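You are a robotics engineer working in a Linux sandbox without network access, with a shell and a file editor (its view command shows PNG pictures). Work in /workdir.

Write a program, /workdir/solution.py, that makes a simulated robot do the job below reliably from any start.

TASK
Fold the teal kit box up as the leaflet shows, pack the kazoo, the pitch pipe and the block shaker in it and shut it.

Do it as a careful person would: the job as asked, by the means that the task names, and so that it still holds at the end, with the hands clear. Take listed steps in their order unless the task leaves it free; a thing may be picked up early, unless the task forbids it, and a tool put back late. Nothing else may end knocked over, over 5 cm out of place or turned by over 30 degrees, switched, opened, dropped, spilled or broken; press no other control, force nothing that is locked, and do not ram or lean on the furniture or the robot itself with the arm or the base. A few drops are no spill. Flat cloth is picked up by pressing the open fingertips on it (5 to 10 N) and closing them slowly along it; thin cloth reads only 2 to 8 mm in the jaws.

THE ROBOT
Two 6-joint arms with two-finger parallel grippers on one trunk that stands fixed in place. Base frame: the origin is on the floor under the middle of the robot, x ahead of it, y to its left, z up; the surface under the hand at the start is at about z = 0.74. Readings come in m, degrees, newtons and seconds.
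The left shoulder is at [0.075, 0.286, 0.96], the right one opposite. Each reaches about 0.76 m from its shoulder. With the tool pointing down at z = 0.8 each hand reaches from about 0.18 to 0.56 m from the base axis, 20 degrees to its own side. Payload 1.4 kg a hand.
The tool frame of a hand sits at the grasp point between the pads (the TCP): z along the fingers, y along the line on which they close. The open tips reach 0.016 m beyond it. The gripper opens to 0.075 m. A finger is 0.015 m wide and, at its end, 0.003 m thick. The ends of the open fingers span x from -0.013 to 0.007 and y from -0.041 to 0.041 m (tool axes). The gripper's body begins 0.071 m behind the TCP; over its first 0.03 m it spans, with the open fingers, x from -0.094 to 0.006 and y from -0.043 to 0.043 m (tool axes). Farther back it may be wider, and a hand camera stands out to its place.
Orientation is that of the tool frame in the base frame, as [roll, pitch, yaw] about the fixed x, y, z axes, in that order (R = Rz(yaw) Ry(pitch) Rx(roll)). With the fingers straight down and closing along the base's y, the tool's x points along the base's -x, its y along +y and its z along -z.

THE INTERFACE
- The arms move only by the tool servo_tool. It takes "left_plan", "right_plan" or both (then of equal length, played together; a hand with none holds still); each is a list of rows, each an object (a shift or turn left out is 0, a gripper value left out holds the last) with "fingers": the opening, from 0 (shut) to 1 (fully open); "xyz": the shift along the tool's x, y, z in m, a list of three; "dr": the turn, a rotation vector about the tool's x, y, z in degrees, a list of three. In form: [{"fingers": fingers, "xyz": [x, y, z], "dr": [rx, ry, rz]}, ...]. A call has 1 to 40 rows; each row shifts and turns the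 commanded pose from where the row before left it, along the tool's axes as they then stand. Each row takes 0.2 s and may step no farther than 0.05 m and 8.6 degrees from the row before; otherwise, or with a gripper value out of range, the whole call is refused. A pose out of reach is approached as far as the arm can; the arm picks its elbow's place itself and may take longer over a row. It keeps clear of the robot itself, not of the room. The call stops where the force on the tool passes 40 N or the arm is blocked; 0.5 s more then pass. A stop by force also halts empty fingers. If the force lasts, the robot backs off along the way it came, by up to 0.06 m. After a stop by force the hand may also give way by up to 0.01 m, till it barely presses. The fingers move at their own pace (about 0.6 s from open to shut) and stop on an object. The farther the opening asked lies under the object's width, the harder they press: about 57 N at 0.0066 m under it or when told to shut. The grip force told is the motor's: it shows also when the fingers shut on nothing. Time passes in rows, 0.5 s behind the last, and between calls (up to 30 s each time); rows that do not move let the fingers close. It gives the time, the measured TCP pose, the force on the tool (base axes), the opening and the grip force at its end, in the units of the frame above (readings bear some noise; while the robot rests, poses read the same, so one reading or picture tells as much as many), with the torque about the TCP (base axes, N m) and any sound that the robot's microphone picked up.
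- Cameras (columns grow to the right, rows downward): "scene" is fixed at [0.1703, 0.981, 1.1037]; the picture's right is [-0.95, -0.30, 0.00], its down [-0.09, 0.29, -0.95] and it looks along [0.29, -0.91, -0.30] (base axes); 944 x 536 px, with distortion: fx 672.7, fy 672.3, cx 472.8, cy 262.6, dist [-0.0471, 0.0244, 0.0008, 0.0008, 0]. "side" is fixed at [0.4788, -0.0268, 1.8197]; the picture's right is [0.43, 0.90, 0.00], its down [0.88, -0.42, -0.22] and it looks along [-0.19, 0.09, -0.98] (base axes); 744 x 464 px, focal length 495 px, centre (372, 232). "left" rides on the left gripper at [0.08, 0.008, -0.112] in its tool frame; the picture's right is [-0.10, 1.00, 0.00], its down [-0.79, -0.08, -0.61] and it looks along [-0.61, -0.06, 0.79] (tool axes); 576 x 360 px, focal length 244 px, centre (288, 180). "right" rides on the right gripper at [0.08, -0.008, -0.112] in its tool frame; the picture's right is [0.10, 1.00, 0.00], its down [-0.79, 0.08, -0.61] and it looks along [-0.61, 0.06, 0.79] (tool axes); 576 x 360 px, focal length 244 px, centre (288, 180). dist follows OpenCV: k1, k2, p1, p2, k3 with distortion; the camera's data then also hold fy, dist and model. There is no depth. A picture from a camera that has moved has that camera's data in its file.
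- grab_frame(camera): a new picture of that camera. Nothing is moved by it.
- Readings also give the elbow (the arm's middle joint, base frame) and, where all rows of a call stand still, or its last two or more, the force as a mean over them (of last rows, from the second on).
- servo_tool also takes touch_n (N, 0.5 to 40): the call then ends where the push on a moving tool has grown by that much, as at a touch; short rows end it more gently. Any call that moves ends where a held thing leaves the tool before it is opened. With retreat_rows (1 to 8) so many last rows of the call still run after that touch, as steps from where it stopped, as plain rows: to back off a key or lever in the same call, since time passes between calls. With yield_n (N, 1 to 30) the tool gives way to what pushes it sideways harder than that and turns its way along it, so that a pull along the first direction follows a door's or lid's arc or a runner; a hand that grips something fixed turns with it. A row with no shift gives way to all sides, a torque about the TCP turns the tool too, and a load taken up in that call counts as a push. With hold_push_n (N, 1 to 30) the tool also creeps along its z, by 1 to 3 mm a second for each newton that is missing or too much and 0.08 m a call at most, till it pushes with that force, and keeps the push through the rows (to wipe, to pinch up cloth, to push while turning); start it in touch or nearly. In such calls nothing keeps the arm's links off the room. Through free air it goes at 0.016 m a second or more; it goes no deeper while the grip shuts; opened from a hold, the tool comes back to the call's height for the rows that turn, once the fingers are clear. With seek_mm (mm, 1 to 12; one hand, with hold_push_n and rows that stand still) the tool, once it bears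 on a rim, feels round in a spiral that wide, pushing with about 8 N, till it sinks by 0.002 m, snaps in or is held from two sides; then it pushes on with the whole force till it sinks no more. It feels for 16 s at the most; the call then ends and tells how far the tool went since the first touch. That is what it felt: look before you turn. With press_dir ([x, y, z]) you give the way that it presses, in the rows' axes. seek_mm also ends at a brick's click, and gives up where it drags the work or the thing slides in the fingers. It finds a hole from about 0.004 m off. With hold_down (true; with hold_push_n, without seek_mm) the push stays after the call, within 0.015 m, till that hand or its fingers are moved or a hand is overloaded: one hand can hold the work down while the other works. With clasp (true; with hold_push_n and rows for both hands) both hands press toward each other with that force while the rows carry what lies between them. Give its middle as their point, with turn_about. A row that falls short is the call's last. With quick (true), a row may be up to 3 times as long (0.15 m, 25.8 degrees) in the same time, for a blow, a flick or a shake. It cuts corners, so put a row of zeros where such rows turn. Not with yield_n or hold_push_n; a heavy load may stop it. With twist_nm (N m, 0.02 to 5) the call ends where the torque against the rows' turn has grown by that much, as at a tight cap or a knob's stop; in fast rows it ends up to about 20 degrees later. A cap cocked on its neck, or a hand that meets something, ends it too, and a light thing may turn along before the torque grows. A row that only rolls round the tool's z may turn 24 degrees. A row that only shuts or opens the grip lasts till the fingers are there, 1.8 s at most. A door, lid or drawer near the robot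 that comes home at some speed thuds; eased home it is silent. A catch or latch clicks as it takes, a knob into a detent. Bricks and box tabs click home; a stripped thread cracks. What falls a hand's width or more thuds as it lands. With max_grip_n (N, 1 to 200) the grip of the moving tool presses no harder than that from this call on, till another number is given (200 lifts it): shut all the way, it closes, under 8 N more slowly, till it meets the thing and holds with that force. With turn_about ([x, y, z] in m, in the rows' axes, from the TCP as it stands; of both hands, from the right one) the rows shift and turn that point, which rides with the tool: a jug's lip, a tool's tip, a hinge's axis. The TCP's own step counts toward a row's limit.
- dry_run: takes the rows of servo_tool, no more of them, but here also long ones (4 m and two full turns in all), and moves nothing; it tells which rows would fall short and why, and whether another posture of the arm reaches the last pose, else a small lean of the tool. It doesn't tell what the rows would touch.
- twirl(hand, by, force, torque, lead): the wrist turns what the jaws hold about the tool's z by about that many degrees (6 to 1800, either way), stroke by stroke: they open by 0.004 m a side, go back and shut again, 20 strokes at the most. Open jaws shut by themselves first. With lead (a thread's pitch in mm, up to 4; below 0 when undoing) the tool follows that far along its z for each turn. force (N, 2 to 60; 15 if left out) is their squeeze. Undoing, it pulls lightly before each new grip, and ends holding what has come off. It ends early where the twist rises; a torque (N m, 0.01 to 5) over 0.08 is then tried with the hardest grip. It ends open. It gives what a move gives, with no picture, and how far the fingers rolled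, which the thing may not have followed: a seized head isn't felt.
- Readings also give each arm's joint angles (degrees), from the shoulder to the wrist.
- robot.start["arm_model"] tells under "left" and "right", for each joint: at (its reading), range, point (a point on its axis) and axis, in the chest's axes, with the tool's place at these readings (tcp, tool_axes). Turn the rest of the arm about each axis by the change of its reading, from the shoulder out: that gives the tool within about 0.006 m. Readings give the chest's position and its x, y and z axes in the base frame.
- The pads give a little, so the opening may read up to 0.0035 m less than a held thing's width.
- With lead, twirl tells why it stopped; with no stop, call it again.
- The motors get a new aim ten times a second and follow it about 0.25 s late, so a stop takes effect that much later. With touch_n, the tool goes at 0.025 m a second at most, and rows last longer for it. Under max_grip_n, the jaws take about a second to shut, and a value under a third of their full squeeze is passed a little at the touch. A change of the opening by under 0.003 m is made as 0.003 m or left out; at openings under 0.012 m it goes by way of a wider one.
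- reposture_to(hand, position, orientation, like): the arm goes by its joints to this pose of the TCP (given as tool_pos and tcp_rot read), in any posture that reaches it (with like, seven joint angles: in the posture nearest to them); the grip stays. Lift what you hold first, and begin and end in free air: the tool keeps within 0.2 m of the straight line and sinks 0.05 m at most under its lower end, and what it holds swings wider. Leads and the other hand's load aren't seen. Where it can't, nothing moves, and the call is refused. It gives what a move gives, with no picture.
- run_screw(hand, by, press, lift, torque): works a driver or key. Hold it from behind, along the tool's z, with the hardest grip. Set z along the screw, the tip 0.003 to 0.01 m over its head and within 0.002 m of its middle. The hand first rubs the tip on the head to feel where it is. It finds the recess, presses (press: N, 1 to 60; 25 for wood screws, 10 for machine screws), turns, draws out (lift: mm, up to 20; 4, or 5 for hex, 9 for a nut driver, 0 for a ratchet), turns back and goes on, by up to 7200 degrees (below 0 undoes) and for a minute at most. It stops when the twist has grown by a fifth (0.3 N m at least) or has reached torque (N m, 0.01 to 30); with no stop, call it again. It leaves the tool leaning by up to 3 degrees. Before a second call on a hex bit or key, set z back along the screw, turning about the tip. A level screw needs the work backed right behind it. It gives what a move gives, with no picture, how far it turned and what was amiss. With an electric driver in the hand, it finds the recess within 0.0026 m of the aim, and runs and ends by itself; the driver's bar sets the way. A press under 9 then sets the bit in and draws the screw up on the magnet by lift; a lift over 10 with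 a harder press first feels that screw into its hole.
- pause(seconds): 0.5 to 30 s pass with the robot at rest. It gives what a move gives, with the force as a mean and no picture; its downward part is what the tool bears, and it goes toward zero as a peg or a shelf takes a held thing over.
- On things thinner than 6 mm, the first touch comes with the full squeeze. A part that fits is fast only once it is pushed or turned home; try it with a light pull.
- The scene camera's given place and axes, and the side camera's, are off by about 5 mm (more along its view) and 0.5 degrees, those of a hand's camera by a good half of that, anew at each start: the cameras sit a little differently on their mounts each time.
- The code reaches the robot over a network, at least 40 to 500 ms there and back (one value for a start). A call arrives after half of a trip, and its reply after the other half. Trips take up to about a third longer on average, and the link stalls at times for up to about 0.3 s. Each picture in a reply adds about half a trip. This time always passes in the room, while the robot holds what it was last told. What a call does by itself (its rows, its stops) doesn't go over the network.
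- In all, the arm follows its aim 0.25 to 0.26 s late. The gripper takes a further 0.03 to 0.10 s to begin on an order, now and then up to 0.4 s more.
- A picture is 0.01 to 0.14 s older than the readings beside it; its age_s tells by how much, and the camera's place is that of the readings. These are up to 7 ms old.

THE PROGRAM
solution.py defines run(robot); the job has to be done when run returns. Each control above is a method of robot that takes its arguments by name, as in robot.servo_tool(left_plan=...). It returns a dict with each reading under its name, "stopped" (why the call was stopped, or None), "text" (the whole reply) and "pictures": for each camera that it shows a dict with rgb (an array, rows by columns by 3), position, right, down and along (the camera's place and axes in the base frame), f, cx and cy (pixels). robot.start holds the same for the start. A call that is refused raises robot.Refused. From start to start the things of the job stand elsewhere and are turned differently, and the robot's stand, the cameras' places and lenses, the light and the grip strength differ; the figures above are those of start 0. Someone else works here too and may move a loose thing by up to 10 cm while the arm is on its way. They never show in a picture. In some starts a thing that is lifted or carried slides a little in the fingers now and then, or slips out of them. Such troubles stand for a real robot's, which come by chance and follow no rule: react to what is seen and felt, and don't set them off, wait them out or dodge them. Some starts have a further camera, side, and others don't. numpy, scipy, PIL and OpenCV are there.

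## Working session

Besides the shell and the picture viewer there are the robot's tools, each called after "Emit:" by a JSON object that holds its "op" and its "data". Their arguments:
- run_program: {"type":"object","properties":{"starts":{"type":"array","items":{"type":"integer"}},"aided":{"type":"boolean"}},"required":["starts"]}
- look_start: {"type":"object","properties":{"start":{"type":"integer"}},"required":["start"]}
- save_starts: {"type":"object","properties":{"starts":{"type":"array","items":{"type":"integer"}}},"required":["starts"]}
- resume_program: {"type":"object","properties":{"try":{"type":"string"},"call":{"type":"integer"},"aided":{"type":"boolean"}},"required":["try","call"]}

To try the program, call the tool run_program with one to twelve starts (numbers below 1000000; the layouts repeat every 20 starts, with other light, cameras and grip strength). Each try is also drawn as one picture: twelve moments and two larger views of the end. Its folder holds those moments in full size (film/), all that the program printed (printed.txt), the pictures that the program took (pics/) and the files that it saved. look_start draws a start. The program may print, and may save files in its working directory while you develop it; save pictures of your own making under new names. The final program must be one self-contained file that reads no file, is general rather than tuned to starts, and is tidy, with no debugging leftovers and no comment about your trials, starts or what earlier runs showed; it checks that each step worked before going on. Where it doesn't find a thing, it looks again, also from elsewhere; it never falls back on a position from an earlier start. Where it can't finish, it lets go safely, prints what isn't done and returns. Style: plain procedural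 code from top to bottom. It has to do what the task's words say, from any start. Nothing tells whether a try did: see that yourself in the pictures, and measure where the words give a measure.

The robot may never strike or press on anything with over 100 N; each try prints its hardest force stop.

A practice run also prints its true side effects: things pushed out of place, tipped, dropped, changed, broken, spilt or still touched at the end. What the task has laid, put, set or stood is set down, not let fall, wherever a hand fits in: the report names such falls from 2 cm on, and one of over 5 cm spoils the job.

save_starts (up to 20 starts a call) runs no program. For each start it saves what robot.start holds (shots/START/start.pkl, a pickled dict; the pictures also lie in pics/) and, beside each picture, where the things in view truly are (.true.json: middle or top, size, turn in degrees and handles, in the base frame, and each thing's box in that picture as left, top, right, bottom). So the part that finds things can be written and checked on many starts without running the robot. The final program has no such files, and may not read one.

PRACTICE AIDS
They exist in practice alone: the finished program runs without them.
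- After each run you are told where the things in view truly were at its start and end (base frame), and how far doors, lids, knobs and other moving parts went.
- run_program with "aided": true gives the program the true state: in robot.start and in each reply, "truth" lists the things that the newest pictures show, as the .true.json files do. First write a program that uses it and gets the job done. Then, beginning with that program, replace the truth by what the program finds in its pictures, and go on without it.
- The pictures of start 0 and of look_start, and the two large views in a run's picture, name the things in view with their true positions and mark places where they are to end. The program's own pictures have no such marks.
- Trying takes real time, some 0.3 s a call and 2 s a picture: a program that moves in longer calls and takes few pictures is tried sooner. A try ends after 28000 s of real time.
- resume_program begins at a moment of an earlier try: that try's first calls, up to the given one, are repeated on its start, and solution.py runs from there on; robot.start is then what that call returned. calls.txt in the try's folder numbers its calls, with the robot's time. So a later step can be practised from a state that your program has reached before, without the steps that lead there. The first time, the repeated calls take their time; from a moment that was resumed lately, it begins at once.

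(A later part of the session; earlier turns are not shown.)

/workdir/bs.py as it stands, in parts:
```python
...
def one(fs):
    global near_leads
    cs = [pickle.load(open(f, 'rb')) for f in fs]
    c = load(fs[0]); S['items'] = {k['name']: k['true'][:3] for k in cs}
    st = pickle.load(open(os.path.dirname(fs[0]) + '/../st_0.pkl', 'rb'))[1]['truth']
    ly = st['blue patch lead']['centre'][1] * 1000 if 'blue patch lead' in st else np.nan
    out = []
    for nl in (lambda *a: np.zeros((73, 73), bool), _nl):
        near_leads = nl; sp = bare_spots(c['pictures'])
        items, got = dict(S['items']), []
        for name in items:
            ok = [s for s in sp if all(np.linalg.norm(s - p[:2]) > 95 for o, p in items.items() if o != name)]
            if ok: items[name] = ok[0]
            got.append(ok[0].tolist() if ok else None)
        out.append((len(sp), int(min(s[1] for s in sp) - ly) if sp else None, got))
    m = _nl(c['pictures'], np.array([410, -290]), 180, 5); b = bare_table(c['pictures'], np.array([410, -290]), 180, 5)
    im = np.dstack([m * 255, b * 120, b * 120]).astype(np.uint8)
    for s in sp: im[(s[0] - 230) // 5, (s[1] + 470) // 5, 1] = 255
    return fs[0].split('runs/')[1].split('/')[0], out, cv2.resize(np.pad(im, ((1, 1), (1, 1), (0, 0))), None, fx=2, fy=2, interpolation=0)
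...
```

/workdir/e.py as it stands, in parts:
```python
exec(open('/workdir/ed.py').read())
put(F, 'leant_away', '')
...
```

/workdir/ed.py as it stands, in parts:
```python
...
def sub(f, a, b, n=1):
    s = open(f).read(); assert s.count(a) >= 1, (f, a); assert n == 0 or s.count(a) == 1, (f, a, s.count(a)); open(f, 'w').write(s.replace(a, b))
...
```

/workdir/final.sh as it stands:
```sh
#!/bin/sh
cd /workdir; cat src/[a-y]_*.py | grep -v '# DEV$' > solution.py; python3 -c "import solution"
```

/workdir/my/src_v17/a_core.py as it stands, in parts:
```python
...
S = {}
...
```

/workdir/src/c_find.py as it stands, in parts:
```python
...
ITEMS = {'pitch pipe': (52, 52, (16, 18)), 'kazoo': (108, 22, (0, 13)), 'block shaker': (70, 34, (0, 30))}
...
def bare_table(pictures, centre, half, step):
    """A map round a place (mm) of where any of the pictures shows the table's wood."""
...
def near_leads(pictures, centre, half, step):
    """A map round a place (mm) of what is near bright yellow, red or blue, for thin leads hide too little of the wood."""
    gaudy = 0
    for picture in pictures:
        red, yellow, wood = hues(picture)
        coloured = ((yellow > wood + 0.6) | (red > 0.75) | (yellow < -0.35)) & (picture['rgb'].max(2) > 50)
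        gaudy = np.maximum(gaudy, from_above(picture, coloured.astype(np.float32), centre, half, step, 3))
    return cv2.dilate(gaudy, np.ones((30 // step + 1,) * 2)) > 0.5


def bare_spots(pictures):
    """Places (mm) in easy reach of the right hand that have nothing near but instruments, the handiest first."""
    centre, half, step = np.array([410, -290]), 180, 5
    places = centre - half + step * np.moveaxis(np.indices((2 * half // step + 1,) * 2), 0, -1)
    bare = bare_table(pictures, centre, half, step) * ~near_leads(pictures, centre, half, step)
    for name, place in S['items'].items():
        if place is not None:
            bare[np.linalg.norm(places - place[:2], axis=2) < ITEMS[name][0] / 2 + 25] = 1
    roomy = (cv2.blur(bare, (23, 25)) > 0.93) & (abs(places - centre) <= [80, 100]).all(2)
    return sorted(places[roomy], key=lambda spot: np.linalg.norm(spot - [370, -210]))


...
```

View /workdir/my/m.png

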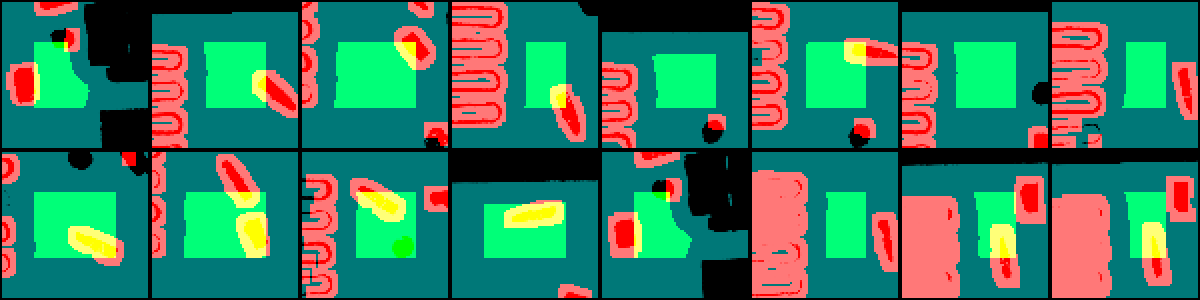

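```bash
cd /workdir && python3 - <<'E'
exec(open('/workdir/ed.py').read())
sub(C, '''    bare = bare_table(pictures, centre, half, step) * ~near_leads(pictures, centre, half, step)
    for name, place in S['items'].items():
        if place is not None:
            bare[np.linalg.norm(places - place[:2], axis=2) < ITEMS[name][0] / 2 + 25] = 1
    roomy = (cv2.blur(bare, (23, 25)) > 0.93) & (abs(places - centre) <= [80, 100]).all(2)
    return sorted(places[roomy], key=lambda spot: np.linalg.norm(spot - [370, -210]))
''', '''    bare, leads = bare_table(pictures, centre, half, step), near_leads(pictures, centre, half, step)
    for name, place in S['items'].items():
        if place is not None:
            own = np.linalg.norm(places - place[:2], axis=2) < ITEMS[name][0] / 2 + 25
            bare[own], leads[own] = 1, 0
    roomy = (cv2.blur(bare, (23, 25)) > 0.93) & (abs(places - centre) <= [80, 100]).all(2)
    cost = np.linalg.norm(places - [370, -210], axis=2) + 2000 * np.maximum(cv2.blur(leads, (23, 25)) - 0.03, 0)
    return places[roomy][np.argsort(cost[roomy])]
''')
sub(C, '''    return cv2.dilate(gaudy, np.ones((30 // step + 1,) * 2)) > 0.5''', '''    return cv2.dilate(gaudy, np.ones((30 // step + 1,) * 2))''')
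sub(C, '''that have nothing near but instruments, the handiest first."""''', '''with nothing large near but instruments; handy ones clear of leads first."""''')
E
sed -i 's/np.zeros((73, 73), bool)/np.zeros((73, 73))/; s/out\[0\]\[:2\], out\[0\]\[2\].count(None), .->., \*out\[1\]/out[0][1], out[0][2] if out[0][2] != out[1][2] else "same", "->", out[1][2]/' bs.py; python3 bs.py '108_*' '115_*' '104_start6[0-9]' '104_start7[1-3]' | tr -d ',' | cut -c1-110 | grep -v same; sed -n '/^def near_leads/,/^def free_table/p' src/c_find.py | awk '{ if (length($0) > 135) print length($0), $0 }'
```

```text
multiprocessing.pool.RemoteTraceback: 
"""
Traceback (most recent call last):
  File "/workdir/bs.py", line 20, in one
    out.append((len(sp), int(min(s[1] for s in sp) - ly) if sp else None, got))
                                                            ^^
ValueError: The truth value of an array with more than one element is ambiguous. Use a.any() or a.all()
"""

The above exception was the direct cause of the following exception:

Traceback (most recent call last):
  File "/workdir/bs.py", line 27, in <module>
    res = Pool(2).map(one, [j for j in jobs if len(j) == 3])
ValueError: The truth value of an array with more than one element is ambiguous. Use a.any() or a.all()
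```

```bash
cd /workdir && sed -i 's/if sp else None/if len(sp) else None/' bs.py; python3 bs.py '108_*' '115_*' '104_start6[0-9]' '104_start7[1-3]' 2>&1 | tr -d ',' | cut -c1-110 | grep -v same | tail -14; grep -n "bare_spots" src/[a-y]*.py | cut -c1-90
```

```text
108_82 67 [[370 -210] [365 -305] [465 -215]] -> [[370 -210] [365 -305] [465 -205]]
108_85 72 [[370 -210] [365 -305] [465 -205]] -> [[370 -210] [440 -275] [485 -190]]
108_90 57 [[370 -210] [375 -305] [465 -205]] -> [[370 -210] [435 -280] [470 -190]]
108_96 117 [[380 -205] [385 -300] [470 -240]] -> [[380 -205] [385 -300] [470 -255]]
115_110 17 [[370 -210] [465 -215] [375 -305]] -> [[370 -210] [465 -215] [330 -300]]
115_214 17 [[380 -230] [470 -195] [335 -315]] -> [[380 -230] [470 -195] [330 -315]]
115_74 17 [[370 -235] [455 -190] [450 -290]] -> [[370 -235] [455 -190] [490 -280]]
src/c_find.py:204:def bare_spots(pictures):
src/e_pack.py:97:    spots = [spot for spot in bare_spots(survey([])) if all(np.linalg.nor
```

```bash
cd /workdir && cp -r src my/src_v18 && ./final.sh && cp solution.py my/final_v18.py && md5sum solution.py && grep -c "truth\|DEV\|open(" solution.py
```

```text
ad01a5340aa965d15e26340ae23b3ffe  solution.py
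0
```

Emit:
{"op": "run_program", "data": {"starts": [265,250,251,252,253,254,255,256,257,258,259]}}

```text
start 265: the program ran to its end; ended at 1740 s after 719 calls; force stops 1, the hardest at 40 N; side effects: none; picture: runs/118_start265/film.png
truly, at the start (base frame, m): teal kit box middle [0.29, 0.202, 0.741], turned 29.0 degrees; kazoo middle [0.502, -0.173, 0.753], turned -157.0 degrees; teal kit box inside top [0.289, 0.204, 0.743], turned 29.0 degrees; pitch pipe middle [0.234, -0.122, 0.749], turned 150.0 degrees; block shaker middle [0.548, -0.045, 0.755], turned -26.0 degrees; teal kit box right side middle [0.381, 0.252, 0.741], turned to 0.0 degrees (shut 90.0, open 0.0); teal kit box front wall middle [0.343, 0.106, 0.741], turned to -0.0 degrees (shut 90.0, open 0.0); teal kit box inner wall middle [0.368, 0.061, 0.741], turned to 0.0 degrees (shut 90.0, open 0.0); teal kit box left front ear middle [0.253, 0.054, 0.741], turned to -0.0 degrees (shut 90.0, open 0.0); teal kit box back wall middle [0.237, 0.298, 0.741], turned to -0.0 degrees (shut 90.0, open 0.0); teal kit box right front ear middle [0.435, 0.155, 0.741], turned to -0.0 degrees (shut 90.0, open 0.0); teal kit box right back ear middle [0.329, 0.348, 0.741], turned to 0.0 degrees (shut 90.0, open 0.0); teal kit box wall top middle [0.355, 0.084, 0.741], turned to -0.0 degrees (shut 90.0, open 0.0); teal kit box left side middle [0.199, 0.152, 0.741], turned to 0.0 degrees (shut 90.0, open 0.0); teal kit box left back ear middle [0.147, 0.247, 0.741], turned to 0.0 degrees (shut 90.0, open 0.0); leaflet middle [0.611, 0.242, 0.873], turned -87.0 degrees
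truly, at the end (base frame, m): teal kit box middle [0.379, 0.042, 0.741], turned -3.0 degrees; kazoo middle [0.341, 0.05, 0.756], turned -92.0 degrees; teal kit box inside top [0.379, 0.044, 0.743], turned -3.0 degrees; pitch pipe middle [0.402, 0.001, 0.752], turned -159.0 degrees; yellow patch lead middle [0.345, -0.407, 0.743]; blue patch lead middle [0.265, -0.407, 0.743]; yellow patch plug middle [0.325, -0.512, 0.747], turned 171.0 degrees; blue patch plug middle [0.285, -0.512, 0.747], turned 12.0 degrees; yellow patch plug middle [0.365, -0.512, 0.747], turned 14.0 degrees; blue patch plug middle [0.245, -0.512, 0.747], turned 111.0 degrees; red patch lead middle [0.425, -0.407, 0.743]; red patch plug middle [0.405, -0.512, 0.747], turned 128.0 degrees; red patch plug middle [0.445, -0.512, 0.747], turned 130.0 degrees; yellow patch plug middle [0.485, -0.512, 0.747], turned 171.0 degrees; yellow patch lead middle [0.505, -0.407, 0.743]; yellow patch plug middle [0.525, -0.512, 0.747], turned 14.0 degrees
truly, parts that move: teal kit box right side turns from 90 (shut) to 0 (open) degrees: 0 at the start, 0 to 132.6 on the way, 89.4 at the end; teal kit box front wall turns from 90 (shut) to 0 (open) degrees: -0 at the start, -0.1 to 90.7 on the way, 89.5 at the end; teal kit box inner wall turns from 90 (shut) to 0 (open) degrees: 0 at the start, 0 to 123.8 on the way, 99.4 at the end; teal kit box left front ear turns from 90 (shut) to 0 (open) degrees: -0 at the start, -1.2 to 144.8 on the way, 89.6 at the end; teal kit box back wall turns from 90 (shut) to 0 (open) degrees: -0 at the start, -0.1 to 90.6 on the way, 87.2 at the end; teal kit box right front ear turns from 90 (shut) to 0 (open) degrees: -0 at the start, -0 to 144.7 on the way, 89.6 at the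 end; teal kit box right back ear turns from 90 (shut) to 0 (open) degrees: 0 at the start, 0 to 144.2 on the way, 89.3 at the end; teal kit box wall top turns from 90 (shut) to 0 (open) degrees: -0 at the start, -1.7 to 79.9 on the way, 79.5 at the end
The box is folded, packed and shut.

start 250: the program ran to its end; ended at 1973 s after 781 calls; force stops 0; side effects: none; picture: runs/118_start250/film.png
truly, at the start (base frame, m): teal kit box middle [0.385, 0.251, 0.741], turned -10.0 degrees; kazoo middle [0.446, -0.129, 0.753], turned -170.0 degrees; teal kit box inside top [0.385, 0.253, 0.743], turned -10.0 degrees; pitch pipe middle [0.426, -0.013, 0.749], turned -10.0 degrees; block shaker middle [0.29, -0.006, 0.755], turned 150.0 degrees; blue patch lead middle [0.315, -0.407, 0.743]; teal kit box left side middle [0.282, 0.269, 0.741], turned to 0.0 degrees (shut 90.0, open 0.0); blue patch plug middle [0.295, -0.512, 0.747], turned 111.0 degrees; teal kit box left back ear middle [0.301, 0.376, 0.741], turned to 0.0 degrees (shut 90.0, open 0.0); yellow patch lead middle [0.395, -0.407, 0.743]; teal kit box back wall middle [0.404, 0.358, 0.741], turned to -0.0 degrees (shut 90.0, open 0.0); blue patch plug middle [0.335, -0.512, 0.747], turned 12.0 degrees; yellow patch plug middle [0.375, -0.512, 0.747], turned 171.0 degrees; yellow patch plug middle [0.415, -0.512, 0.747], turned 14.0 degrees; teal kit box front wall middle [0.366, 0.143, 0.741], turned to -0.0 degrees (shut 90.0, open 0.0); teal kit box left front ear middle [0.263, 0.159, 0.741], turned to -0.0 degrees (shut 90.0, open 0.0)
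truly, at the end (base frame, m): teal kit box middle [0.374, 0.047, 0.741], turned -3.0 degrees; kazoo middle [0.333, 0.049, 0.756], turned -93.0 degrees; teal kit box inside top [0.374, 0.049, 0.743], turned -3.0 degrees; pitch pipe middle [0.395, 0.009, 0.752], turned 36.0 degrees; block shaker middle [0.397, 0.075, 0.758], turned -94.0 degrees; blue patch lead middle [0.315, -0.407, 0.743]; yellow patch lead middle [0.395, -0.407, 0.743]; blue patch plug middle [0.335, -0.512, 0.747], turned 12.0 degrees; blue patch plug middle [0.295, -0.512, 0.747], turned 111.0 degrees; yellow patch plug middle [0.375, -0.512, 0.747], turned 171.0 degrees; yellow patch plug middle [0.415, -0.512, 0.747], turned 14.0 degrees; red patch plug middle [0.455, -0.512, 0.747], turned 128.0 degrees; red patch lead middle [0.475, -0.407, 0.743]; red patch plug middle [0.495, -0.512, 0.747], turned 130.0 degrees; yellow patch plug middle [0.535, -0.512, 0.747], turned 171.0 degrees; yellow patch lead middle [0.555, -0.407, 0.743]
truly, parts that move: teal kit box left side turns from 90 (shut) to 0 (open) degrees: 0 at the start, 0 to 134.1 on the way, 89 at the end; teal kit box left back ear turns from 90 (shut) to 0 (open) degrees: 0 at the start, -0.1 to 151.3 on the way, 89.3 at the end; teal kit box back wall turns from 90 (shut) to 0 (open) degrees: -0 at the start, -0.1 to 90.6 on the way, 87.1 at the end; teal kit box front wall turns from 90 (shut) to 0 (open) degrees: -0 at the start, -0.1 to 90.6 on the way, 89.4 at the end; teal kit box left front ear turns from 90 (shut) to 0 (open) degrees: -0 at the start, -0.1 to 142.9 on the way, 89.6 at the end; teal kit box right side turns from 90 (shut) to 0 (open) degrees: 0 at the start, 0 to 122.3 on the way, 89.2 at the end; teal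 kit box right back ear turns from 90 (shut) to 0 (open) degrees: 0 at the start, 0 to 148.4 on the way, 89.3 at the end; teal kit box lid turns from 90 (shut) to 0 (open) degrees: 0 at the start, 0 to 92.2 on the way, 92.2 at the end
The box is folded, packed and shut.

start 251: the program ran to its end; ended at 1877 s after 716 calls; force stops 0; side effects: none; picture: runs/118_start251/film.png
truly, at the start (base frame, m): teal kit box middle [0.321, 0.02, 0.741], turned -15.0 degrees; kazoo middle [0.266, -0.29, 0.753], turned -101.0 degrees; teal kit box inside top [0.322, 0.021, 0.743], turned -15.0 degrees; pitch pipe middle [0.479, -0.306, 0.749], turned 161.0 degrees; block shaker middle [0.452, -0.212, 0.755], turned -53.0 degrees; teal kit box left side middle [0.22, 0.046, 0.741], turned to 0.0 degrees (shut 90.0, open 0.0); teal kit box front wall middle [0.294, -0.086, 0.741], turned to -0.0 degrees (shut 90.0, open 0.0); teal kit box left front ear middle [0.193, -0.062, 0.741], turned to -0.0 degrees (shut 90.0, open 0.0); teal kit box wall top middle [0.287, -0.111, 0.741], turned to -0.0 degrees (shut 90.0, open 0.0); teal kit box inner wall middle [0.281, -0.136, 0.741], turned to 0.0 degrees (shut 90.0, open 0.0); teal kit box right side middle [0.422, -0.007, 0.741], turned to 0.0 degrees (shut 90.0, open 0.0); teal kit box back wall middle [0.349, 0.125, 0.741], turned to -0.0 degrees (shut 90.0, open 0.0); teal kit box left back ear middle [0.248, 0.151, 0.741], turned to 0.0 degrees (shut 90.0, open 0.0); teal kit box right front ear middle [0.394, -0.115, 0.741], turned to -0.0 degrees (shut 90.0, open 0.0); teal kit box right back ear middle [0.449, 0.099, 0.741], turned to 0.0 degrees (shut 90.0, open 0.0); teal kit box lid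 middle [0.375, 0.226, 0.741], turned to 0.0 degrees (shut 90.0, open 0.0)
truly, at the end (base frame, m): teal kit box middle [0.381, 0.049, 0.741], turned -3.0 degrees; kazoo middle [0.341, 0.048, 0.756], turned 87.0 degrees; block shaker middle [0.406, 0.08, 0.758], turned 87.0 degrees; yellow patch lead middle [0.345, -0.557, 0.743]; blue patch lead middle [0.265, -0.557, 0.743]; red patch lead middle [0.425, -0.557, 0.743]; yellow patch lead middle [0.505, -0.557, 0.743]; yellow patch plug middle [0.325, -0.662, 0.747], turned 171.0 degrees; blue patch plug middle [0.285, -0.662, 0.747], turned 12.0 degrees; yellow patch plug middle [0.365, -0.662, 0.747], turned 14.0 degrees; blue patch plug middle [0.245, -0.662, 0.747], turned 111.0 degrees; red patch plug middle [0.405, -0.662, 0.747], turned 128.0 degrees; red patch plug middle [0.445, -0.662, 0.747], turned 130.0 degrees; teal kit box left back ear middle [0.329, 0.135, 0.764], turned to 89.4 degrees (shut 90.0, open 0.0); teal kit box back wall middle [0.385, 0.136, 0.764], turned to 87.1 degrees (shut 90.0, open 0.0); yellow patch plug middle [0.485, -0.662, 0.747], turned 171.0 degrees
truly, parts that move: teal kit box left side turns from 90 (shut) to 0 (open) degrees: 0 at the start, 0 to 131.1 on the way, 89 at the end; teal kit box front wall turns from 90 (shut) to 0 (open) degrees: -0 at the start, -0.1 to 90.8 on the way, 89.4 at the end; teal kit box left front ear turns from 90 (shut) to 0 (open) degrees: -0 at the start, -0 to 147.6 on the way, 89.6 at the end; teal kit box wall top turns from 90 (shut) to 0 (open) degrees: -0 at the start, -1.8 to 81.1 on the way, 80.7 at the end; teal kit box inner wall turns from 90 (shut) to 0 (open) degrees: 0 at the start, 0 to 123.8 on the way, 98.3 at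 the end; teal kit box right side turns from 90 (shut) to 0 (open) degrees: 0 at the start, 0 to 127.3 on the way, 89.8 at the end; teal kit box back wall turns from 90 (shut) to 0 (open) degrees: -0 at the start, -0.1 to 90.7 on the way, 87.1 at the end; teal kit box left back ear turns from 90 (shut) to 0 (open) degrees: 0 at the start, -0.6 to 155.5 on the way, 89.4 at the end
The box is folded, packed and shut.

start 252: the program ran to its end; ended at 1913 s after 708 calls; force stops 0; side effects: none; picture: runs/118_start252/film.png
truly, at the start (base frame, m): teal kit box middle [0.36, 0.215, 0.741], turned 21.0 degrees; kazoo middle [0.305, -0.216, 0.753], turned 131.0 degrees; teal kit box inside top [0.36, 0.216, 0.743], turned 21.0 degrees; pitch pipe middle [0.376, -0.081, 0.749], turned 48.0 degrees; block shaker middle [0.485, -0.054, 0.755], turned -6.0 degrees; teal kit box left side middle [0.263, 0.177, 0.741], turned to 0.0 degrees (shut 90.0, open 0.0); teal kit box front wall middle [0.4, 0.113, 0.741], turned to -0.0 degrees (shut 90.0, open 0.0); teal kit box back wall middle [0.321, 0.316, 0.741], turned to -0.0 degrees (shut 90.0, open 0.0); teal kit box right side middle [0.458, 0.252, 0.741], turned to 0.0 degrees (shut 90.0, open 0.0); teal kit box wall top middle [0.41, 0.089, 0.741], turned to -0.0 degrees (shut 90.0, open 0.0); teal kit box left back ear middle [0.224, 0.278, 0.741], turned to 0.0 degrees (shut 90.0, open 0.0); teal kit box left front ear middle [0.304, 0.073, 0.741], turned to -0.0 degrees (shut 90.0, open 0.0); teal kit box inner wall middle [0.419, 0.065, 0.741], turned to 0.0 degrees (shut 90.0, open 0.0); teal kit box right back ear middle [0.418, 0.354, 0.741], turned to 0.0 degrees (shut 90.0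, open 0.0); teal kit box right front ear middle [0.498, 0.148, 0.741], turned to -0.0 degrees (shut 90.0, open 0.0); teal kit box lid middle [0.283, 0.413, 0.741], turned to 0.0 degrees (shut 90.0, open 0.0)
truly, at the end (base frame, m): teal kit box middle [0.373, 0.047, 0.741], turned -3.0 degrees; kazoo middle [0.336, 0.053, 0.756], turned -92.0 degrees; teal kit box inside top [0.373, 0.049, 0.743], turned -3.0 degrees; pitch pipe middle [0.396, 0.001, 0.752], turned 91.0 degrees; block shaker middle [0.399, 0.081, 0.758], turned 87.0 degrees; blue patch lead middle [0.315, -0.407, 0.743]; yellow patch lead middle [0.395, -0.407, 0.743]; blue patch plug middle [0.335, -0.512, 0.747], turned 12.0 degrees; blue patch plug middle [0.295, -0.512, 0.747], turned 111.0 degrees; yellow patch plug middle [0.375, -0.512, 0.747], turned 171.0 degrees; yellow patch plug middle [0.415, -0.512, 0.747], turned 14.0 degrees; red patch lead middle [0.475, -0.407, 0.743]; red patch plug middle [0.455, -0.512, 0.747], turned 128.0 degrees; red patch plug middle [0.495, -0.512, 0.747], turned 130.0 degrees; yellow patch plug middle [0.535, -0.512, 0.747], turned 171.0 degrees; yellow patch lead middle [0.555, -0.407, 0.743]
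truly, parts that move: teal kit box left side turns from 90 (shut) to 0 (open) degrees: 0 at the start, 0 to 131.1 on the way, 89.1 at the end; teal kit box front wall turns from 90 (shut) to 0 (open) degrees: -0 at the start, -0.1 to 90.8 on the way, 89.5 at the end; teal kit box back wall turns from 90 (shut) to 0 (open) degrees: -0 at the start, -0.1 to 90.6 on the way, 87.1 at the end; teal kit box right side turns from 90 (shut) to 0 (open) degrees: 0 at the start, 0 to 126.2 on the way, 89.1 at the end; teal kit box wall top turns from 90 (shut) to 0 (open) degrees: -0 at the start, -1.7 to 80 on the way, 79.3 at the end; teal kit box left back ear turns from 90 (shut) to 0 (open) degrees: 0 at the start, -0.3 to 144.9 on the way, 89.3 at the end; teal kit box left front ear turns from 90 (shut) to 0 (open) degrees: -0 at the start, -0 to 145.1 on the way, 89.6 at the end; teal kit box inner wall turns from 90 (shut) to 0 (open) degrees: 0 at the start, 0 to 131.7 on the way, 99.6 at the end
The box is folded, packed and shut.

start 253: the program ran to its end; ended at 1892 s after 684 calls; force stops 1, the hardest at 40 N; side effects: none; picture: runs/118_start253/film.png
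truly, at the start (base frame, m): teal kit box middle [0.365, 0.103, 0.741], turned -3.0 degrees; kazoo middle [0.323, -0.196, 0.753], turned 91.0 degrees; teal kit box inside top [0.365, 0.104, 0.743], turned -3.0 degrees; pitch pipe middle [0.555, -0.205, 0.749], turned 166.0 degrees; block shaker middle [0.412, -0.341, 0.755], turned -123.0 degrees; teal kit box left front ear middle [0.255, -0.003, 0.741], turned to -0.0 degrees (shut 90.0, open 0.0); teal kit box left side middle [0.261, 0.108, 0.741], turned to 0.0 degrees (shut 90.0, open 0.0); teal kit box front wall middle [0.359, -0.007, 0.741], turned to -0.0 degrees (shut 90.0, open 0.0); teal kit box wall top middle [0.357, -0.032, 0.741], turned to -0.0 degrees (shut 90.0, open 0.0); teal kit box inner wall middle [0.356, -0.058, 0.741], turned to 0.0 degrees (shut 90.0, open 0.0); teal kit box left back ear middle [0.267, 0.217, 0.741], turned to 0.0 degrees (shut 90.0, open 0.0); teal kit box back wall middle [0.371, 0.212, 0.741], turned to -0.0 degrees (shut 90.0, open 0.0); teal kit box right front ear middle [0.462, -0.015, 0.741], turned to -0.0 degrees (shut 90.0, open 0.0); teal kit box right side middle [0.469, 0.097, 0.741], turned to 0.0 degrees (shut 90.0, open 0.0); teal kit box right back ear middle [0.475, 0.205, 0.741], turned to 0.0 degrees (shut 90.0, open 0.0); teal kit box left lid wing middle [0.283, 0.324, 0.741], turned to 0.0 degrees (shut 90.0, open 0.0)
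truly, at the end (base frame, m): teal kit box middle [0.377, 0.049, 0.741], turned -3.0 degrees; kazoo middle [0.338, 0.049, 0.756], turned 87.0 degrees; teal kit box inside top [0.377, 0.051, 0.743], turned -3.0 degrees; pitch pipe middle [0.4, 0.006, 0.752], turned -118.0 degrees; block shaker middle [0.402, 0.079, 0.758], turned -93.0 degrees; yellow patch lead middle [0.345, -0.557, 0.743]; blue patch lead middle [0.265, -0.557, 0.743]; red patch lead middle [0.425, -0.557, 0.743]; yellow patch lead middle [0.505, -0.557, 0.743]; yellow patch plug middle [0.325, -0.662, 0.747], turned 171.0 degrees; blue patch plug middle [0.285, -0.662, 0.747], turned 12.0 degrees; yellow patch plug middle [0.365, -0.662, 0.747], turned 14.0 degrees; blue patch plug middle [0.245, -0.662, 0.747], turned 111.0 degrees; red patch plug middle [0.405, -0.662, 0.747], turned 128.0 degrees; teal kit box left back ear middle [0.324, 0.136, 0.764], turned to 89.4 degrees (shut 90.0, open 0.0); red patch plug middle [0.445, -0.662, 0.747], turned 130.0 degrees
truly, parts that move: teal kit box left front ear turns from 90 (shut) to 0 (open) degrees: -0 at the start, -0 to 142.8 on the way, 89.6 at the end; teal kit box left side turns from 90 (shut) to 0 (open) degrees: 0 at the start, 0 to 134.1 on the way, 89.1 at the end; teal kit box front wall turns from 90 (shut) to 0 (open) degrees: -0 at the start, -0.1 to 90.6 on the way, 89.4 at the end; teal kit box wall top turns from 90 (shut) to 0 (open) degrees: -0 at the start, -1.7 to 80.6 on the way, 80.2 at the end; teal kit box inner wall turns from 90 (shut) to 0 (open) degrees: 0 at the start, 0 to 124.4 on the way, 98.7 at the end; teal kit box left back ear turns from 90 (shut) to 0 (open) degrees: 0 at the start, 0 to 152.6 on the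 way, 89.4 at the end; teal kit box back wall turns from 90 (shut) to 0 (open) degrees: -0 at the start, -0.1 to 90.6 on the way, 87.1 at the end; teal kit box right front ear turns from 90 (shut) to 0 (open) degrees: -0 at the start, -0 to 146.1 on the way, 89.6 at the end
The box is folded, packed and shut.

start 254: the program ran to its end; ended at 2222 s after 782 calls; force stops 0; side effects: none; picture: runs/118_start254/film.png
truly, at the start (base frame, m): teal kit box middle [0.4, 0.243, 0.741], turned 4.0 degrees; kazoo middle [0.466, -0.213, 0.753], turned 8.0 degrees; teal kit box inside top [0.4, 0.245, 0.743], turned 4.0 degrees; pitch pipe middle [0.467, -0.03, 0.749], turned -28.0 degrees; block shaker middle [0.332, -0.147, 0.755], turned -2.0 degrees; teal kit box left side middle [0.296, 0.236, 0.741], turned to 0.0 degrees (shut 90.0, open 0.0); teal kit box back wall middle [0.392, 0.352, 0.741], turned to -0.0 degrees (shut 90.0, open 0.0); teal kit box left back ear middle [0.289, 0.344, 0.741], turned to 0.0 degrees (shut 90.0, open 0.0); teal kit box right side middle [0.504, 0.251, 0.741], turned to 0.0 degrees (shut 90.0, open 0.0); teal kit box front wall middle [0.408, 0.134, 0.741], turned to -0.0 degrees (shut 90.0, open 0.0); teal kit box wall top middle [0.41, 0.108, 0.741], turned to -0.0 degrees (shut 90.0, open 0.0); teal kit box left front ear middle [0.304, 0.124, 0.741], turned to -0.0 degrees (shut 90.0, open 0.0); teal kit box right back ear middle [0.496, 0.359, 0.741], turned to 0.0 degrees (shut 90.0, open 0.0); teal kit box inner wall middle [0.412, 0.083, 0.741], turned to 0.0 degrees (shut 90.0, open 0.0); teal kit box right front ear middle [0.512, 0.139, 0.741], turned to -0.0 degrees (shut 90.0, open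 0.0); teal kit box lid middle [0.385, 0.456, 0.741], turned to 0.0 degrees (shut 90.0, open 0.0)
truly, at the end (base frame, m): teal kit box middle [0.373, 0.05, 0.741], turned -5.0 degrees; kazoo middle [0.334, 0.054, 0.756], turned 87.0 degrees; teal kit box inside top [0.374, 0.052, 0.743], turned -5.0 degrees; pitch pipe middle [0.395, 0.005, 0.752], turned 4.0 degrees; block shaker middle [0.397, 0.076, 0.758], turned 85.0 degrees; blue patch lead middle [0.365, -0.407, 0.743]; blue patch plug middle [0.345, -0.512, 0.747], turned 111.0 degrees; blue patch plug middle [0.385, -0.512, 0.747], turned 12.0 degrees; yellow patch lead middle [0.445, -0.407, 0.743]; yellow patch plug middle [0.425, -0.512, 0.747], turned 171.0 degrees; yellow patch plug middle [0.465, -0.512, 0.747], turned 14.0 degrees; red patch plug middle [0.505, -0.512, 0.747], turned 128.0 degrees; red patch lead middle [0.525, -0.407, 0.743]; red patch plug middle [0.545, -0.512, 0.747], turned 130.0 degrees; teal kit box left back ear middle [0.324, 0.138, 0.764], turned to 89.3 degrees (shut 90.0, open 0.0); teal kit box back wall middle [0.381, 0.137, 0.764], turned to 87.2 degrees (shut 90.0, open 0.0)
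truly, parts that move: teal kit box left side turns from 90 (shut) to 0 (open) degrees: 0 at the start, 0 to 134.1 on the way, 89.1 at the end; teal kit box back wall turns from 90 (shut) to 0 (open) degrees: -0 at the start, -0.1 to 90.7 on the way, 87.2 at the end; teal kit box left back ear turns from 90 (shut) to 0 (open) degrees: 0 at the start, 0 to 156.6 on the way, 89.3 at the end; teal kit box right side turns from 90 (shut) to 0 (open) degrees: 0 at the start, 0 to 125.8 on the way, 89.5 at the end; teal kit box front wall turns from 90 (shut) to 0 (open) degrees: -0 at the start, -0.1 to 90.6 on the way, 89.4 at the end; teal kit box wall top turns from 90 (shut) to 0 (open) degrees: -0 at the start, -1.9 to 81.9 on the way, 80.1 at the end; teal kit box left front ear turns from 90 (shut) to 0 (open) degrees: -0 at the start, -0 to 139.6 on the way, 89.6 at the end; teal kit box right back ear turns from 90 (shut) to 0 (open) degrees: 0 at the start, 0 to 147.5 on the way, 89.3 at the end
Trying to make room for the folding: a move was cut short (stopped in row 6 (right hand): the held thing left the tool; the commanded pose is now the measured one).
The box is folded, packed and shut.

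start 255: the program ran to its end; ended at 1967 s after 791 calls; force stops 0; side effects: none; picture: runs/118_start255/film.png
truly, at the start (base frame, m): teal kit box middle [0.326, 0.117, 0.741], turned 20.0 degrees; kazoo middle [0.452, -0.233, 0.753], turned 64.0 degrees; teal kit box inside top [0.326, 0.119, 0.743], turned 20.0 degrees; pitch pipe middle [0.243, -0.27, 0.749], turned 179.0 degrees; block shaker middle [0.248, -0.138, 0.755], turned -145.0 degrees; teal kit box left side middle [0.228, 0.082, 0.741], turned to 0.0 degrees (shut 90.0, open 0.0); teal kit box left front ear middle [0.266, -0.023, 0.741], turned to -0.0 degrees (shut 90.0, open 0.0); teal kit box front wall middle [0.363, 0.014, 0.741], turned to -0.0 degrees (shut 90.0, open 0.0); teal kit box wall top middle [0.372, -0.01, 0.741], turned to -0.0 degrees (shut 90.0, open 0.0); teal kit box inner wall middle [0.381, -0.034, 0.741], turned to 0.0 degrees (shut 90.0, open 0.0); teal kit box left back ear middle [0.192, 0.184, 0.741], turned to 0.0 degrees (shut 90.0, open 0.0); teal kit box back wall middle [0.29, 0.22, 0.741], turned to -0.0 degrees (shut 90.0, open 0.0); teal kit box right side middle [0.425, 0.152, 0.741], turned to 0.0 degrees (shut 90.0, open 0.0); teal kit box right front ear middle [0.462, 0.047, 0.741], turned to -0.0 degrees (shut 90.0, open 0.0); teal kit box right back ear middle [0.388, 0.254, 0.741], turned to 0.0 degrees (shut 90.0, open 0.0); teal kit box left lid wing middle [0.165, 0.289, 0.741], turned to 0.0 degrees (shut 90.0, open 0.0)
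truly, at the end (base frame, m): teal kit box middle [0.372, 0.048, 0.741], turned -2.0 degrees; kazoo middle [0.333, 0.045, 0.756], turned 87.0 degrees; teal kit box inside top [0.372, 0.049, 0.743], turned -2.0 degrees; pitch pipe middle [0.394, 0.006, 0.752], turned -110.0 degrees; block shaker middle [0.396, 0.08, 0.758], turned -93.0 degrees; yellow patch lead middle [0.345, -0.507, 0.743]; blue patch lead middle [0.265, -0.507, 0.743]; red patch lead middle [0.425, -0.507, 0.743]; yellow patch plug middle [0.325, -0.612, 0.747], turned 171.0 degrees; blue patch plug middle [0.285, -0.612, 0.747], turned 12.0 degrees; yellow patch plug middle [0.365, -0.612, 0.747], turned 14.0 degrees; blue patch plug middle [0.245, -0.612, 0.747], turned 111.0 degrees; red patch plug middle [0.405, -0.612, 0.747], turned 128.0 degrees; yellow patch lead middle [0.505, -0.507, 0.743]; red patch plug middle [0.445, -0.612, 0.747], turned 130.0 degrees; yellow patch plug middle [0.485, -0.612, 0.747], turned 171.0 degrees
truly, parts that move: teal kit box left side turns from 90 (shut) to 0 (open) degrees: 0 at the start, 0 to 130.4 on the way, 89 at the end; teal kit box left front ear turns from 90 (shut) to 0 (open) degrees: -0 at the start, -0 to 144.4 on the way, 89.6 at the end; teal kit box front wall turns from 90 (shut) to 0 (open) degrees: -0 at the start, -0.1 to 91 on the way, 89.4 at the end; teal kit box wall top turns from 90 (shut) to 0 (open) degrees: -0 at the start, -1.8 to 80.8 on the way, 80.6 at the end; teal kit box inner wall turns from 90 (shut) to 0 (open) degrees: 0 at the start, 0 to 122.9 on the way, 98.4 at the end; teal kit box left back ear turns from 90 (shut) to 0 (open) degrees: 0 at the start, 0 to 143.2 on the way, 89.3 at the end; teal kit box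 back wall turns from 90 (shut) to 0 (open) degrees: -0 at the start, -0.1 to 90.6 on the way, 87.1 at the end; teal kit box right side turns from 90 (shut) to 0 (open) degrees: 0 at the start, 0 to 124.9 on the way, 89 at the end
The box is folded, packed and shut.

start 256: the program ran to its end; ended at 2788 s after 1243 calls; force stops 0; side effects: none; picture: runs/118_start256/film.png
truly, at the start (base frame, m): teal kit box middle [0.302, 0.129, 0.741], turned 3.0 degrees; kazoo middle [0.296, -0.254, 0.753], turned 32.0 degrees; teal kit box inside top [0.302, 0.131, 0.743], turned 3.0 degrees; pitch pipe middle [0.2, -0.14, 0.749], turned -154.0 degrees; block shaker middle [0.425, -0.207, 0.755], turned 19.0 degrees; teal kit box front wall middle [0.308, 0.02, 0.741], turned to -0.0 degrees (shut 90.0, open 0.0); teal kit box wall top middle [0.309, -0.006, 0.741], turned to -0.0 degrees (shut 90.0, open 0.0); teal kit box right side middle [0.406, 0.135, 0.741], turned to 0.0 degrees (shut 90.0, open 0.0); teal kit box right front ear middle [0.412, 0.023, 0.741], turned to -0.0 degrees (shut 90.0, open 0.0); teal kit box inner wall middle [0.311, -0.031, 0.741], turned to 0.0 degrees (shut 90.0, open 0.0); teal kit box left side middle [0.198, 0.123, 0.741], turned to 0.0 degrees (shut 90.0, open 0.0); teal kit box left front ear middle [0.204, 0.012, 0.741], turned to -0.0 degrees (shut 90.0, open 0.0); teal kit box back wall middle [0.296, 0.238, 0.741], turned to -0.0 degrees (shut 90.0, open 0.0); teal kit box right back ear middle [0.4, 0.243, 0.741], turned to 0.0 degrees (shut 90.0, open 0.0); leaflet middle [0.566, 0.144, 0.873], turned -85.0 degrees; teal kit box left back ear middle [0.192, 0.232, 0.741], turned to 0.0 degrees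 (shut 90.0, open 0.0)
truly, at the end (base frame, m): teal kit box middle [0.36, 0.045, 0.741], turned -3.0 degrees; kazoo middle [0.323, 0.038, 0.756], turned 88.0 degrees; teal kit box inside top [0.36, 0.046, 0.743], turned -3.0 degrees; pitch pipe middle [0.157, -0.19, 0.749], turned -152.0 degrees; block shaker middle [0.425, -0.207, 0.755], turned 19.0 degrees; teal kit box lid flap middle [0.374, 0.296, 0.886], turned to 53.3 degrees (shut 90.0, open 0.0); teal kit box left lid wing middle [0.294, 0.228, 0.834], turned to 92.2 degrees (shut 90.0, open 0.0); yellow patch lead middle [0.295, -0.507, 0.743]; teal kit box lid middle [0.371, 0.232, 0.818], turned to -0.0 degrees (shut 90.0, open 0.0); red patch lead middle [0.375, -0.507, 0.743]; teal kit box right lid wing middle [0.447, 0.219, 0.834], turned to 88.9 degrees (shut 90.0, open 0.0); yellow patch lead middle [0.455, -0.507, 0.743]; yellow patch plug middle [0.315, -0.612, 0.747], turned 14.0 degrees; yellow patch plug middle [0.275, -0.612, 0.747], turned 171.0 degrees; red patch plug middle [0.355, -0.612, 0.747], turned 128.0 degrees; red patch plug middle [0.395, -0.612, 0.747], turned 130.0 degrees
truly, parts that move: teal kit box front wall turns from 90 (shut) to 0 (open) degrees: -0 at the start, -0.1 to 90.7 on the way, 89.4 at the end; teal kit box wall top turns from 90 (shut) to 0 (open) degrees: -0 at the start, -1.6 to 81.8 on the way, 81.5 at the end; teal kit box right side turns from 90 (shut) to 0 (open) degrees: 0 at the start, 0 to 133.1 on the way, 88.9 at the end; teal kit box right front ear turns from 90 (shut) to 0 (open) degrees: -0 at the start, -0 to 146.7 on the way, 89.6 at the end; teal kit box inner wall turns from 90 (shut) to 0 (open) degrees: 0 at the start, 0 to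 134.4 on the way, 97.5 at the end; teal kit box left side turns from 90 (shut) to 0 (open) degrees: 0 at the start, 0 to 134.6 on the way, 88.7 at the end; teal kit box left front ear turns from 90 (shut) to 0 (open) degrees: -0 at the start, -0.8 to 144.7 on the way, 89.6 at the end; teal kit box back wall turns from 90 (shut) to 0 (open) degrees: -0 at the start, -0.1 to 80.9 on the way, 37.4 at the end
Trying to pack the instruments: the fingers missed the pitch pipe.
Trying to pack the instruments: the pitch pipe is not to be found.
Trying to pack the instruments: the pitch pipe is not to be found.
Trying to pack the instruments: the pitch pipe is not to be found.
Trying to pack the instruments: the pitch pipe is not to be found.
Trying to pack the instruments: the pitch pipe is not to be found.
Not done: pack the instruments; shut the lid.

start 257: the program ran to its end; ended at 2018 s after 752 calls; force stops 0; side effects: none; picture: runs/118_start257/film.png
truly, at the start (base frame, m): teal kit box middle [0.33, 0.119, 0.741], turned -16.0 degrees; kazoo middle [0.412, -0.3, 0.753], turned 136.0 degrees; teal kit box inside top [0.33, 0.12, 0.743], turned -16.0 degrees; pitch pipe middle [0.351, -0.132, 0.749], turned -118.0 degrees; block shaker middle [0.535, -0.151, 0.755], turned -61.0 degrees; teal kit box front wall middle [0.299, 0.014, 0.741], turned to -0.0 degrees (shut 90.0, open 0.0); teal kit box wall top middle [0.292, -0.011, 0.741], turned to -0.0 degrees (shut 90.0, open 0.0); teal kit box left front ear middle [0.199, 0.04, 0.741], turned to -0.0 degrees (shut 90.0, open 0.0); teal kit box inner wall middle [0.285, -0.035, 0.741], turned to 0.0 degrees (shut 90.0, open 0.0); teal kit box left side middle [0.23, 0.148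, 0.741], turned to 0.0 degrees (shut 90.0, open 0.0); teal kit box right front ear middle [0.399, -0.017, 0.741], turned to -0.0 degrees (shut 90.0, open 0.0); teal kit box right side middle [0.43, 0.09, 0.741], turned to 0.0 degrees (shut 90.0, open 0.0); teal kit box back wall middle [0.36, 0.224, 0.741], turned to -0.0 degrees (shut 90.0, open 0.0); teal kit box left back ear middle [0.26, 0.252, 0.741], turned to 0.0 degrees (shut 90.0, open 0.0); teal kit box right back ear middle [0.46, 0.194, 0.741], turned to 0.0 degrees (shut 90.0, open 0.0); leaflet middle [0.611, 0.128, 0.873], turned -91.0 degrees
truly, at the end (base frame, m): teal kit box middle [0.378, 0.059, 0.741], turned -3.0 degrees; kazoo middle [0.337, 0.068, 0.756], turned -93.0 degrees; pitch pipe middle [0.401, 0.013, 0.752], turned -64.0 degrees; block shaker middle [0.4, 0.093, 0.758], turned 87.0 degrees; yellow patch lead middle [0.345, -0.507, 0.743]; blue patch lead middle [0.265, -0.507, 0.743]; red patch lead middle [0.425, -0.507, 0.743]; yellow patch plug middle [0.325, -0.612, 0.747], turned 171.0 degrees; blue patch plug middle [0.285, -0.612, 0.747], turned 12.0 degrees; yellow patch plug middle [0.365, -0.612, 0.747], turned 14.0 degrees; blue patch plug middle [0.245, -0.612, 0.747], turned 111.0 degrees; red patch plug middle [0.405, -0.612, 0.747], turned 128.0 degrees; yellow patch lead middle [0.505, -0.507, 0.743]; red patch plug middle [0.445, -0.612, 0.747], turned 130.0 degrees; yellow patch plug middle [0.485, -0.612, 0.747], turned 171.0 degrees; teal kit box left back ear middle [0.326, 0.145, 0.764], turned to 89.3 degrees (shut 90.0, open 0.0)
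truly, parts that move: teal kit box front wall turns from 90 (shut) to 0 (open) degrees: -0 at the start, -0.1 to 90.6 on the way, 89.5 at the end; teal kit box wall top turns from 90 (shut) to 0 (open) degrees: -0 at the start, -1.7 to 79.9 on the way, 79.7 at the end; teal kit box left front ear turns from 90 (shut) to 0 (open) degrees: -0 at the start, -0 to 141.6 on the way, 89.6 at the end; teal kit box inner wall turns from 90 (shut) to 0 (open) degrees: 0 at the start, 0 to 123.2 on the way, 99.3 at the end; teal kit box left side turns from 90 (shut) to 0 (open) degrees: 0 at the start, 0 to 133.8 on the way, 89 at the end; teal kit box right front ear turns from 90 (shut) to 0 (open) degrees: -0 at the start, -0 to 143.1 on the way, 89.6 at the end; teal kit box right side turns from 90 (shut) to 0 (open) degrees: 0 at the start, 0 to 125.9 on the way, 89 at the end; teal kit box back wall turns from 90 (shut) to 0 (open) degrees: -0 at the start, -0.1 to 90.6 on the way, 87.1 at the end
The box is folded, packed and shut.

start 258: the program ran to its end; ended at 1947 s after 641 calls; force stops 0; side effects: none; picture: runs/118_start258/film.png
truly, at the start (base frame, m): teal kit box middle [0.386, 0.136, 0.741], turned 6.0 degrees; kazoo middle [0.342, -0.276, 0.753], turned 56.0 degrees; teal kit box inside top [0.386, 0.138, 0.743], turned 6.0 degrees; pitch pipe middle [0.46, -0.216, 0.749], turned 15.0 degrees; block shaker middle [0.34, -0.111, 0.755], turned 96.0 degrees; teal kit box left side middle [0.282, 0.124, 0.741], turned to 0.0 degrees (shut 90.0, open 0.0); teal kit box left front ear middle [0.295, 0.013, 0.741], turned to -0.0 degrees (shut 90.0, open 0.0); teal kit box front wall middle [0.398, 0.028, 0.741], turned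 to -0.0 degrees (shut 90.0, open 0.0); teal kit box wall top middle [0.401, 0.002, 0.741], turned to -0.0 degrees (shut 90.0, open 0.0); teal kit box inner wall middle [0.404, -0.024, 0.741], turned to 0.0 degrees (shut 90.0, open 0.0); teal kit box left back ear middle [0.27, 0.232, 0.741], turned to 0.0 degrees (shut 90.0, open 0.0); teal kit box back wall middle [0.374, 0.245, 0.741], turned to -0.0 degrees (shut 90.0, open 0.0); teal kit box right side middle [0.489, 0.148, 0.741], turned to 0.0 degrees (shut 90.0, open 0.0); teal kit box right front ear middle [0.502, 0.037, 0.741], turned to -0.0 degrees (shut 90.0, open 0.0); teal kit box right back ear middle [0.477, 0.256, 0.741], turned to 0.0 degrees (shut 90.0, open 0.0); blue patch lead middle [0.315, -0.457, 0.743]
truly, at the end (base frame, m): teal kit box middle [0.376, 0.05, 0.741], turned -2.0 degrees; pitch pipe middle [0.402, 0.006, 0.752], turned 91.0 degrees; block shaker middle [0.401, 0.084, 0.758], turned 87.0 degrees; blue patch lead middle [0.315, -0.457, 0.743]; yellow patch lead middle [0.395, -0.457, 0.743]; blue patch plug middle [0.335, -0.562, 0.747], turned 12.0 degrees; blue patch plug middle [0.295, -0.562, 0.747], turned 111.0 degrees; yellow patch plug middle [0.375, -0.562, 0.747], turned 171.0 degrees; red patch lead middle [0.475, -0.457, 0.743]; yellow patch plug middle [0.415, -0.562, 0.747], turned 14.0 degrees; red patch plug middle [0.455, -0.562, 0.747], turned 128.0 degrees; red patch plug middle [0.495, -0.562, 0.747], turned 130.0 degrees; yellow patch lead middle [0.555, -0.457, 0.743]; yellow patch plug middle [0.535, -0.562, 0.747], turned 171.0 degrees; teal kit box left back ear middle [0.323, 0.135, 0.764], turned to 89.3 degrees (shut 90.0, open 0.0); teal kit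 box back wall middle [0.379, 0.138, 0.764], turned to 87.2 degrees (shut 90.0, open 0.0)
truly, parts that move: teal kit box left side turns from 90 (shut) to 0 (open) degrees: 0 at the start, 0 to 131.8 on the way, 89.1 at the end; teal kit box left front ear turns from 90 (shut) to 0 (open) degrees: -0 at the start, -0 to 142.6 on the way, 89.6 at the end; teal kit box front wall turns from 90 (shut) to 0 (open) degrees: -0 at the start, -0.1 to 90.9 on the way, 89.4 at the end; teal kit box wall top turns from 90 (shut) to 0 (open) degrees: -0 at the start, -1.7 to 81.7 on the way, 81.2 at the end; teal kit box inner wall turns from 90 (shut) to 0 (open) degrees: 0 at the start, 0 to 123.6 on the way, 97.8 at the end; teal kit box left back ear turns from 90 (shut) to 0 (open) degrees: 0 at the start, -0.5 to 146.2 on the way, 89.3 at the end; teal kit box back wall turns from 90 (shut) to 0 (open) degrees: -0 at the start, -0.1 to 90.6 on the way, 87.2 at the end; teal kit box right side turns from 90 (shut) to 0 (open) degrees: 0 at the start, 0 to 127.4 on the way, 89.1 at the end
The box is folded, packed and shut.

start 259: the program ran to its end; ended at 1761 s after 660 calls; force stops 0; side effects: none; picture: runs/118_start259/film.png
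truly, at the start (base frame, m): teal kit box middle [0.486, 0.101, 0.741], turned -1.0 degrees; kazoo middle [0.383, -0.263, 0.753], turned 102.0 degrees; teal kit box inside top [0.486, 0.103, 0.743], turned -1.0 degrees; pitch pipe middle [0.653, -0.277, 0.749], turned 177.0 degrees; block shaker middle [0.598, -0.159, 0.755], turned 72.0 degrees; teal kit box left front ear middle [0.379, -0.008, 0.741], turned to -0.0 degrees (shut 90.0, open 0.0); teal kit box left side middle [0.382, 0.104, 0.741], turned to 0.0 degrees (shut 90.0, open 0.0); teal kit box left back ear middle [0.384, 0.212, 0.741], turned to 0.0 degrees (shut 90.0, open 0.0); teal kit box front wall middle [0.483, -0.008, 0.741], turned to -0.0 degrees (shut 90.0, open 0.0); teal kit box wall top middle [0.483, -0.034, 0.741], turned to -0.0 degrees (shut 90.0, open 0.0); teal kit box inner wall middle [0.482, -0.06, 0.741], turned to 0.0 degrees (shut 90.0, open 0.0); teal kit box back wall middle [0.488, 0.21, 0.741], turned to -0.0 degrees (shut 90.0, open 0.0); teal kit box left lid wing middle [0.397, 0.319, 0.741], turned to 0.0 degrees (shut 90.0, open 0.0); teal kit box right front ear middle [0.587, -0.013, 0.741], turned to -0.0 degrees (shut 90.0, open 0.0); teal kit box right side middle [0.59, 0.099, 0.741], turned to 0.0 degrees (shut 90.0, open 0.0); teal kit box lid middle [0.491, 0.314, 0.741], turned to 0.0 degrees (shut 90.0, open 0.0)
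truly, at the end (base frame, m): teal kit box middle [0.373, 0.047, 0.741], turned -3.0 degrees; kazoo middle [0.332, 0.054, 0.756], turned -91.0 degrees; teal kit box inside top [0.373, 0.048, 0.743], turned -3.0 degrees; pitch pipe middle [0.395, 0.008, 0.752], turned -99.0 degrees; block shaker middle [0.4, 0.081, 0.758], turned 87.0 degrees; blue patch lead middle [0.415, -0.557, 0.743]; yellow patch lead middle [0.495, -0.557, 0.743]; blue patch plug middle [0.395, -0.662, 0.747], turned 111.0 degrees; blue patch plug middle [0.435, -0.662, 0.747], turned 12.0 degrees; teal kit box left back ear middle [0.321, 0.133, 0.764], turned to 89.3 degrees (shut 90.0, open 0.0); teal kit box back wall middle [0.377, 0.134, 0.764], turned to 87.1 degrees (shut 90.0, open 0.0); yellow patch plug middle [0.475, -0.662, 0.747], turned 171.0 degrees; red patch lead middle [0.575, -0.557, 0.743]; teal kit box right back ear middle [0.433, 0.128, 0.764], turned to 89.4 degrees (shut 90.0, open 0.0); yellow patch plug middle [0.515, -0.662, 0.747], turned 14.0 degrees; red patch plug middle [0.555, -0.662, 0.747], turned 128.0 degrees
truly, parts that move: teal kit box left front ear turns from 90 (shut) to 0 (open) degrees: -0 at the start, -0 to 142.3 on the way, 89.6 at the end; teal kit box left side turns from 90 (shut) to 0 (open) degrees: 0 at the start, 0 to 134.1 on the way, 89.1 at the end; teal kit box left back ear turns from 90 (shut) to 0 (open) degrees: 0 at the start, 0 to 143.3 on the way, 89.3 at the end; teal kit box front wall turns from 90 (shut) to 0 (open) degrees: -0 at the start, -0.2 to 90.6 on the way, 89.4 at the end; teal kit box wall top turns from 90 (shut) to 0 (open) degrees: -0 at the start, -1.6 to 81.5 on the way, 80.5 at the end; teal kit box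 inner wall turns from 90 (shut) to 0 (open) degrees: 0 at the start, 0 to 134.6 on the way, 98.5 at the end; teal kit box back wall turns from 90 (shut) to 0 (open) degrees: -0 at the start, -0.1 to 90.6 on the way, 87.1 at the end; teal kit box left lid wing turns from 90 (shut) to 0 (open) degrees: 0 at the start, 0 to 122.5 on the way, 88.7 at the end
The box is folded, packed and shut.
```

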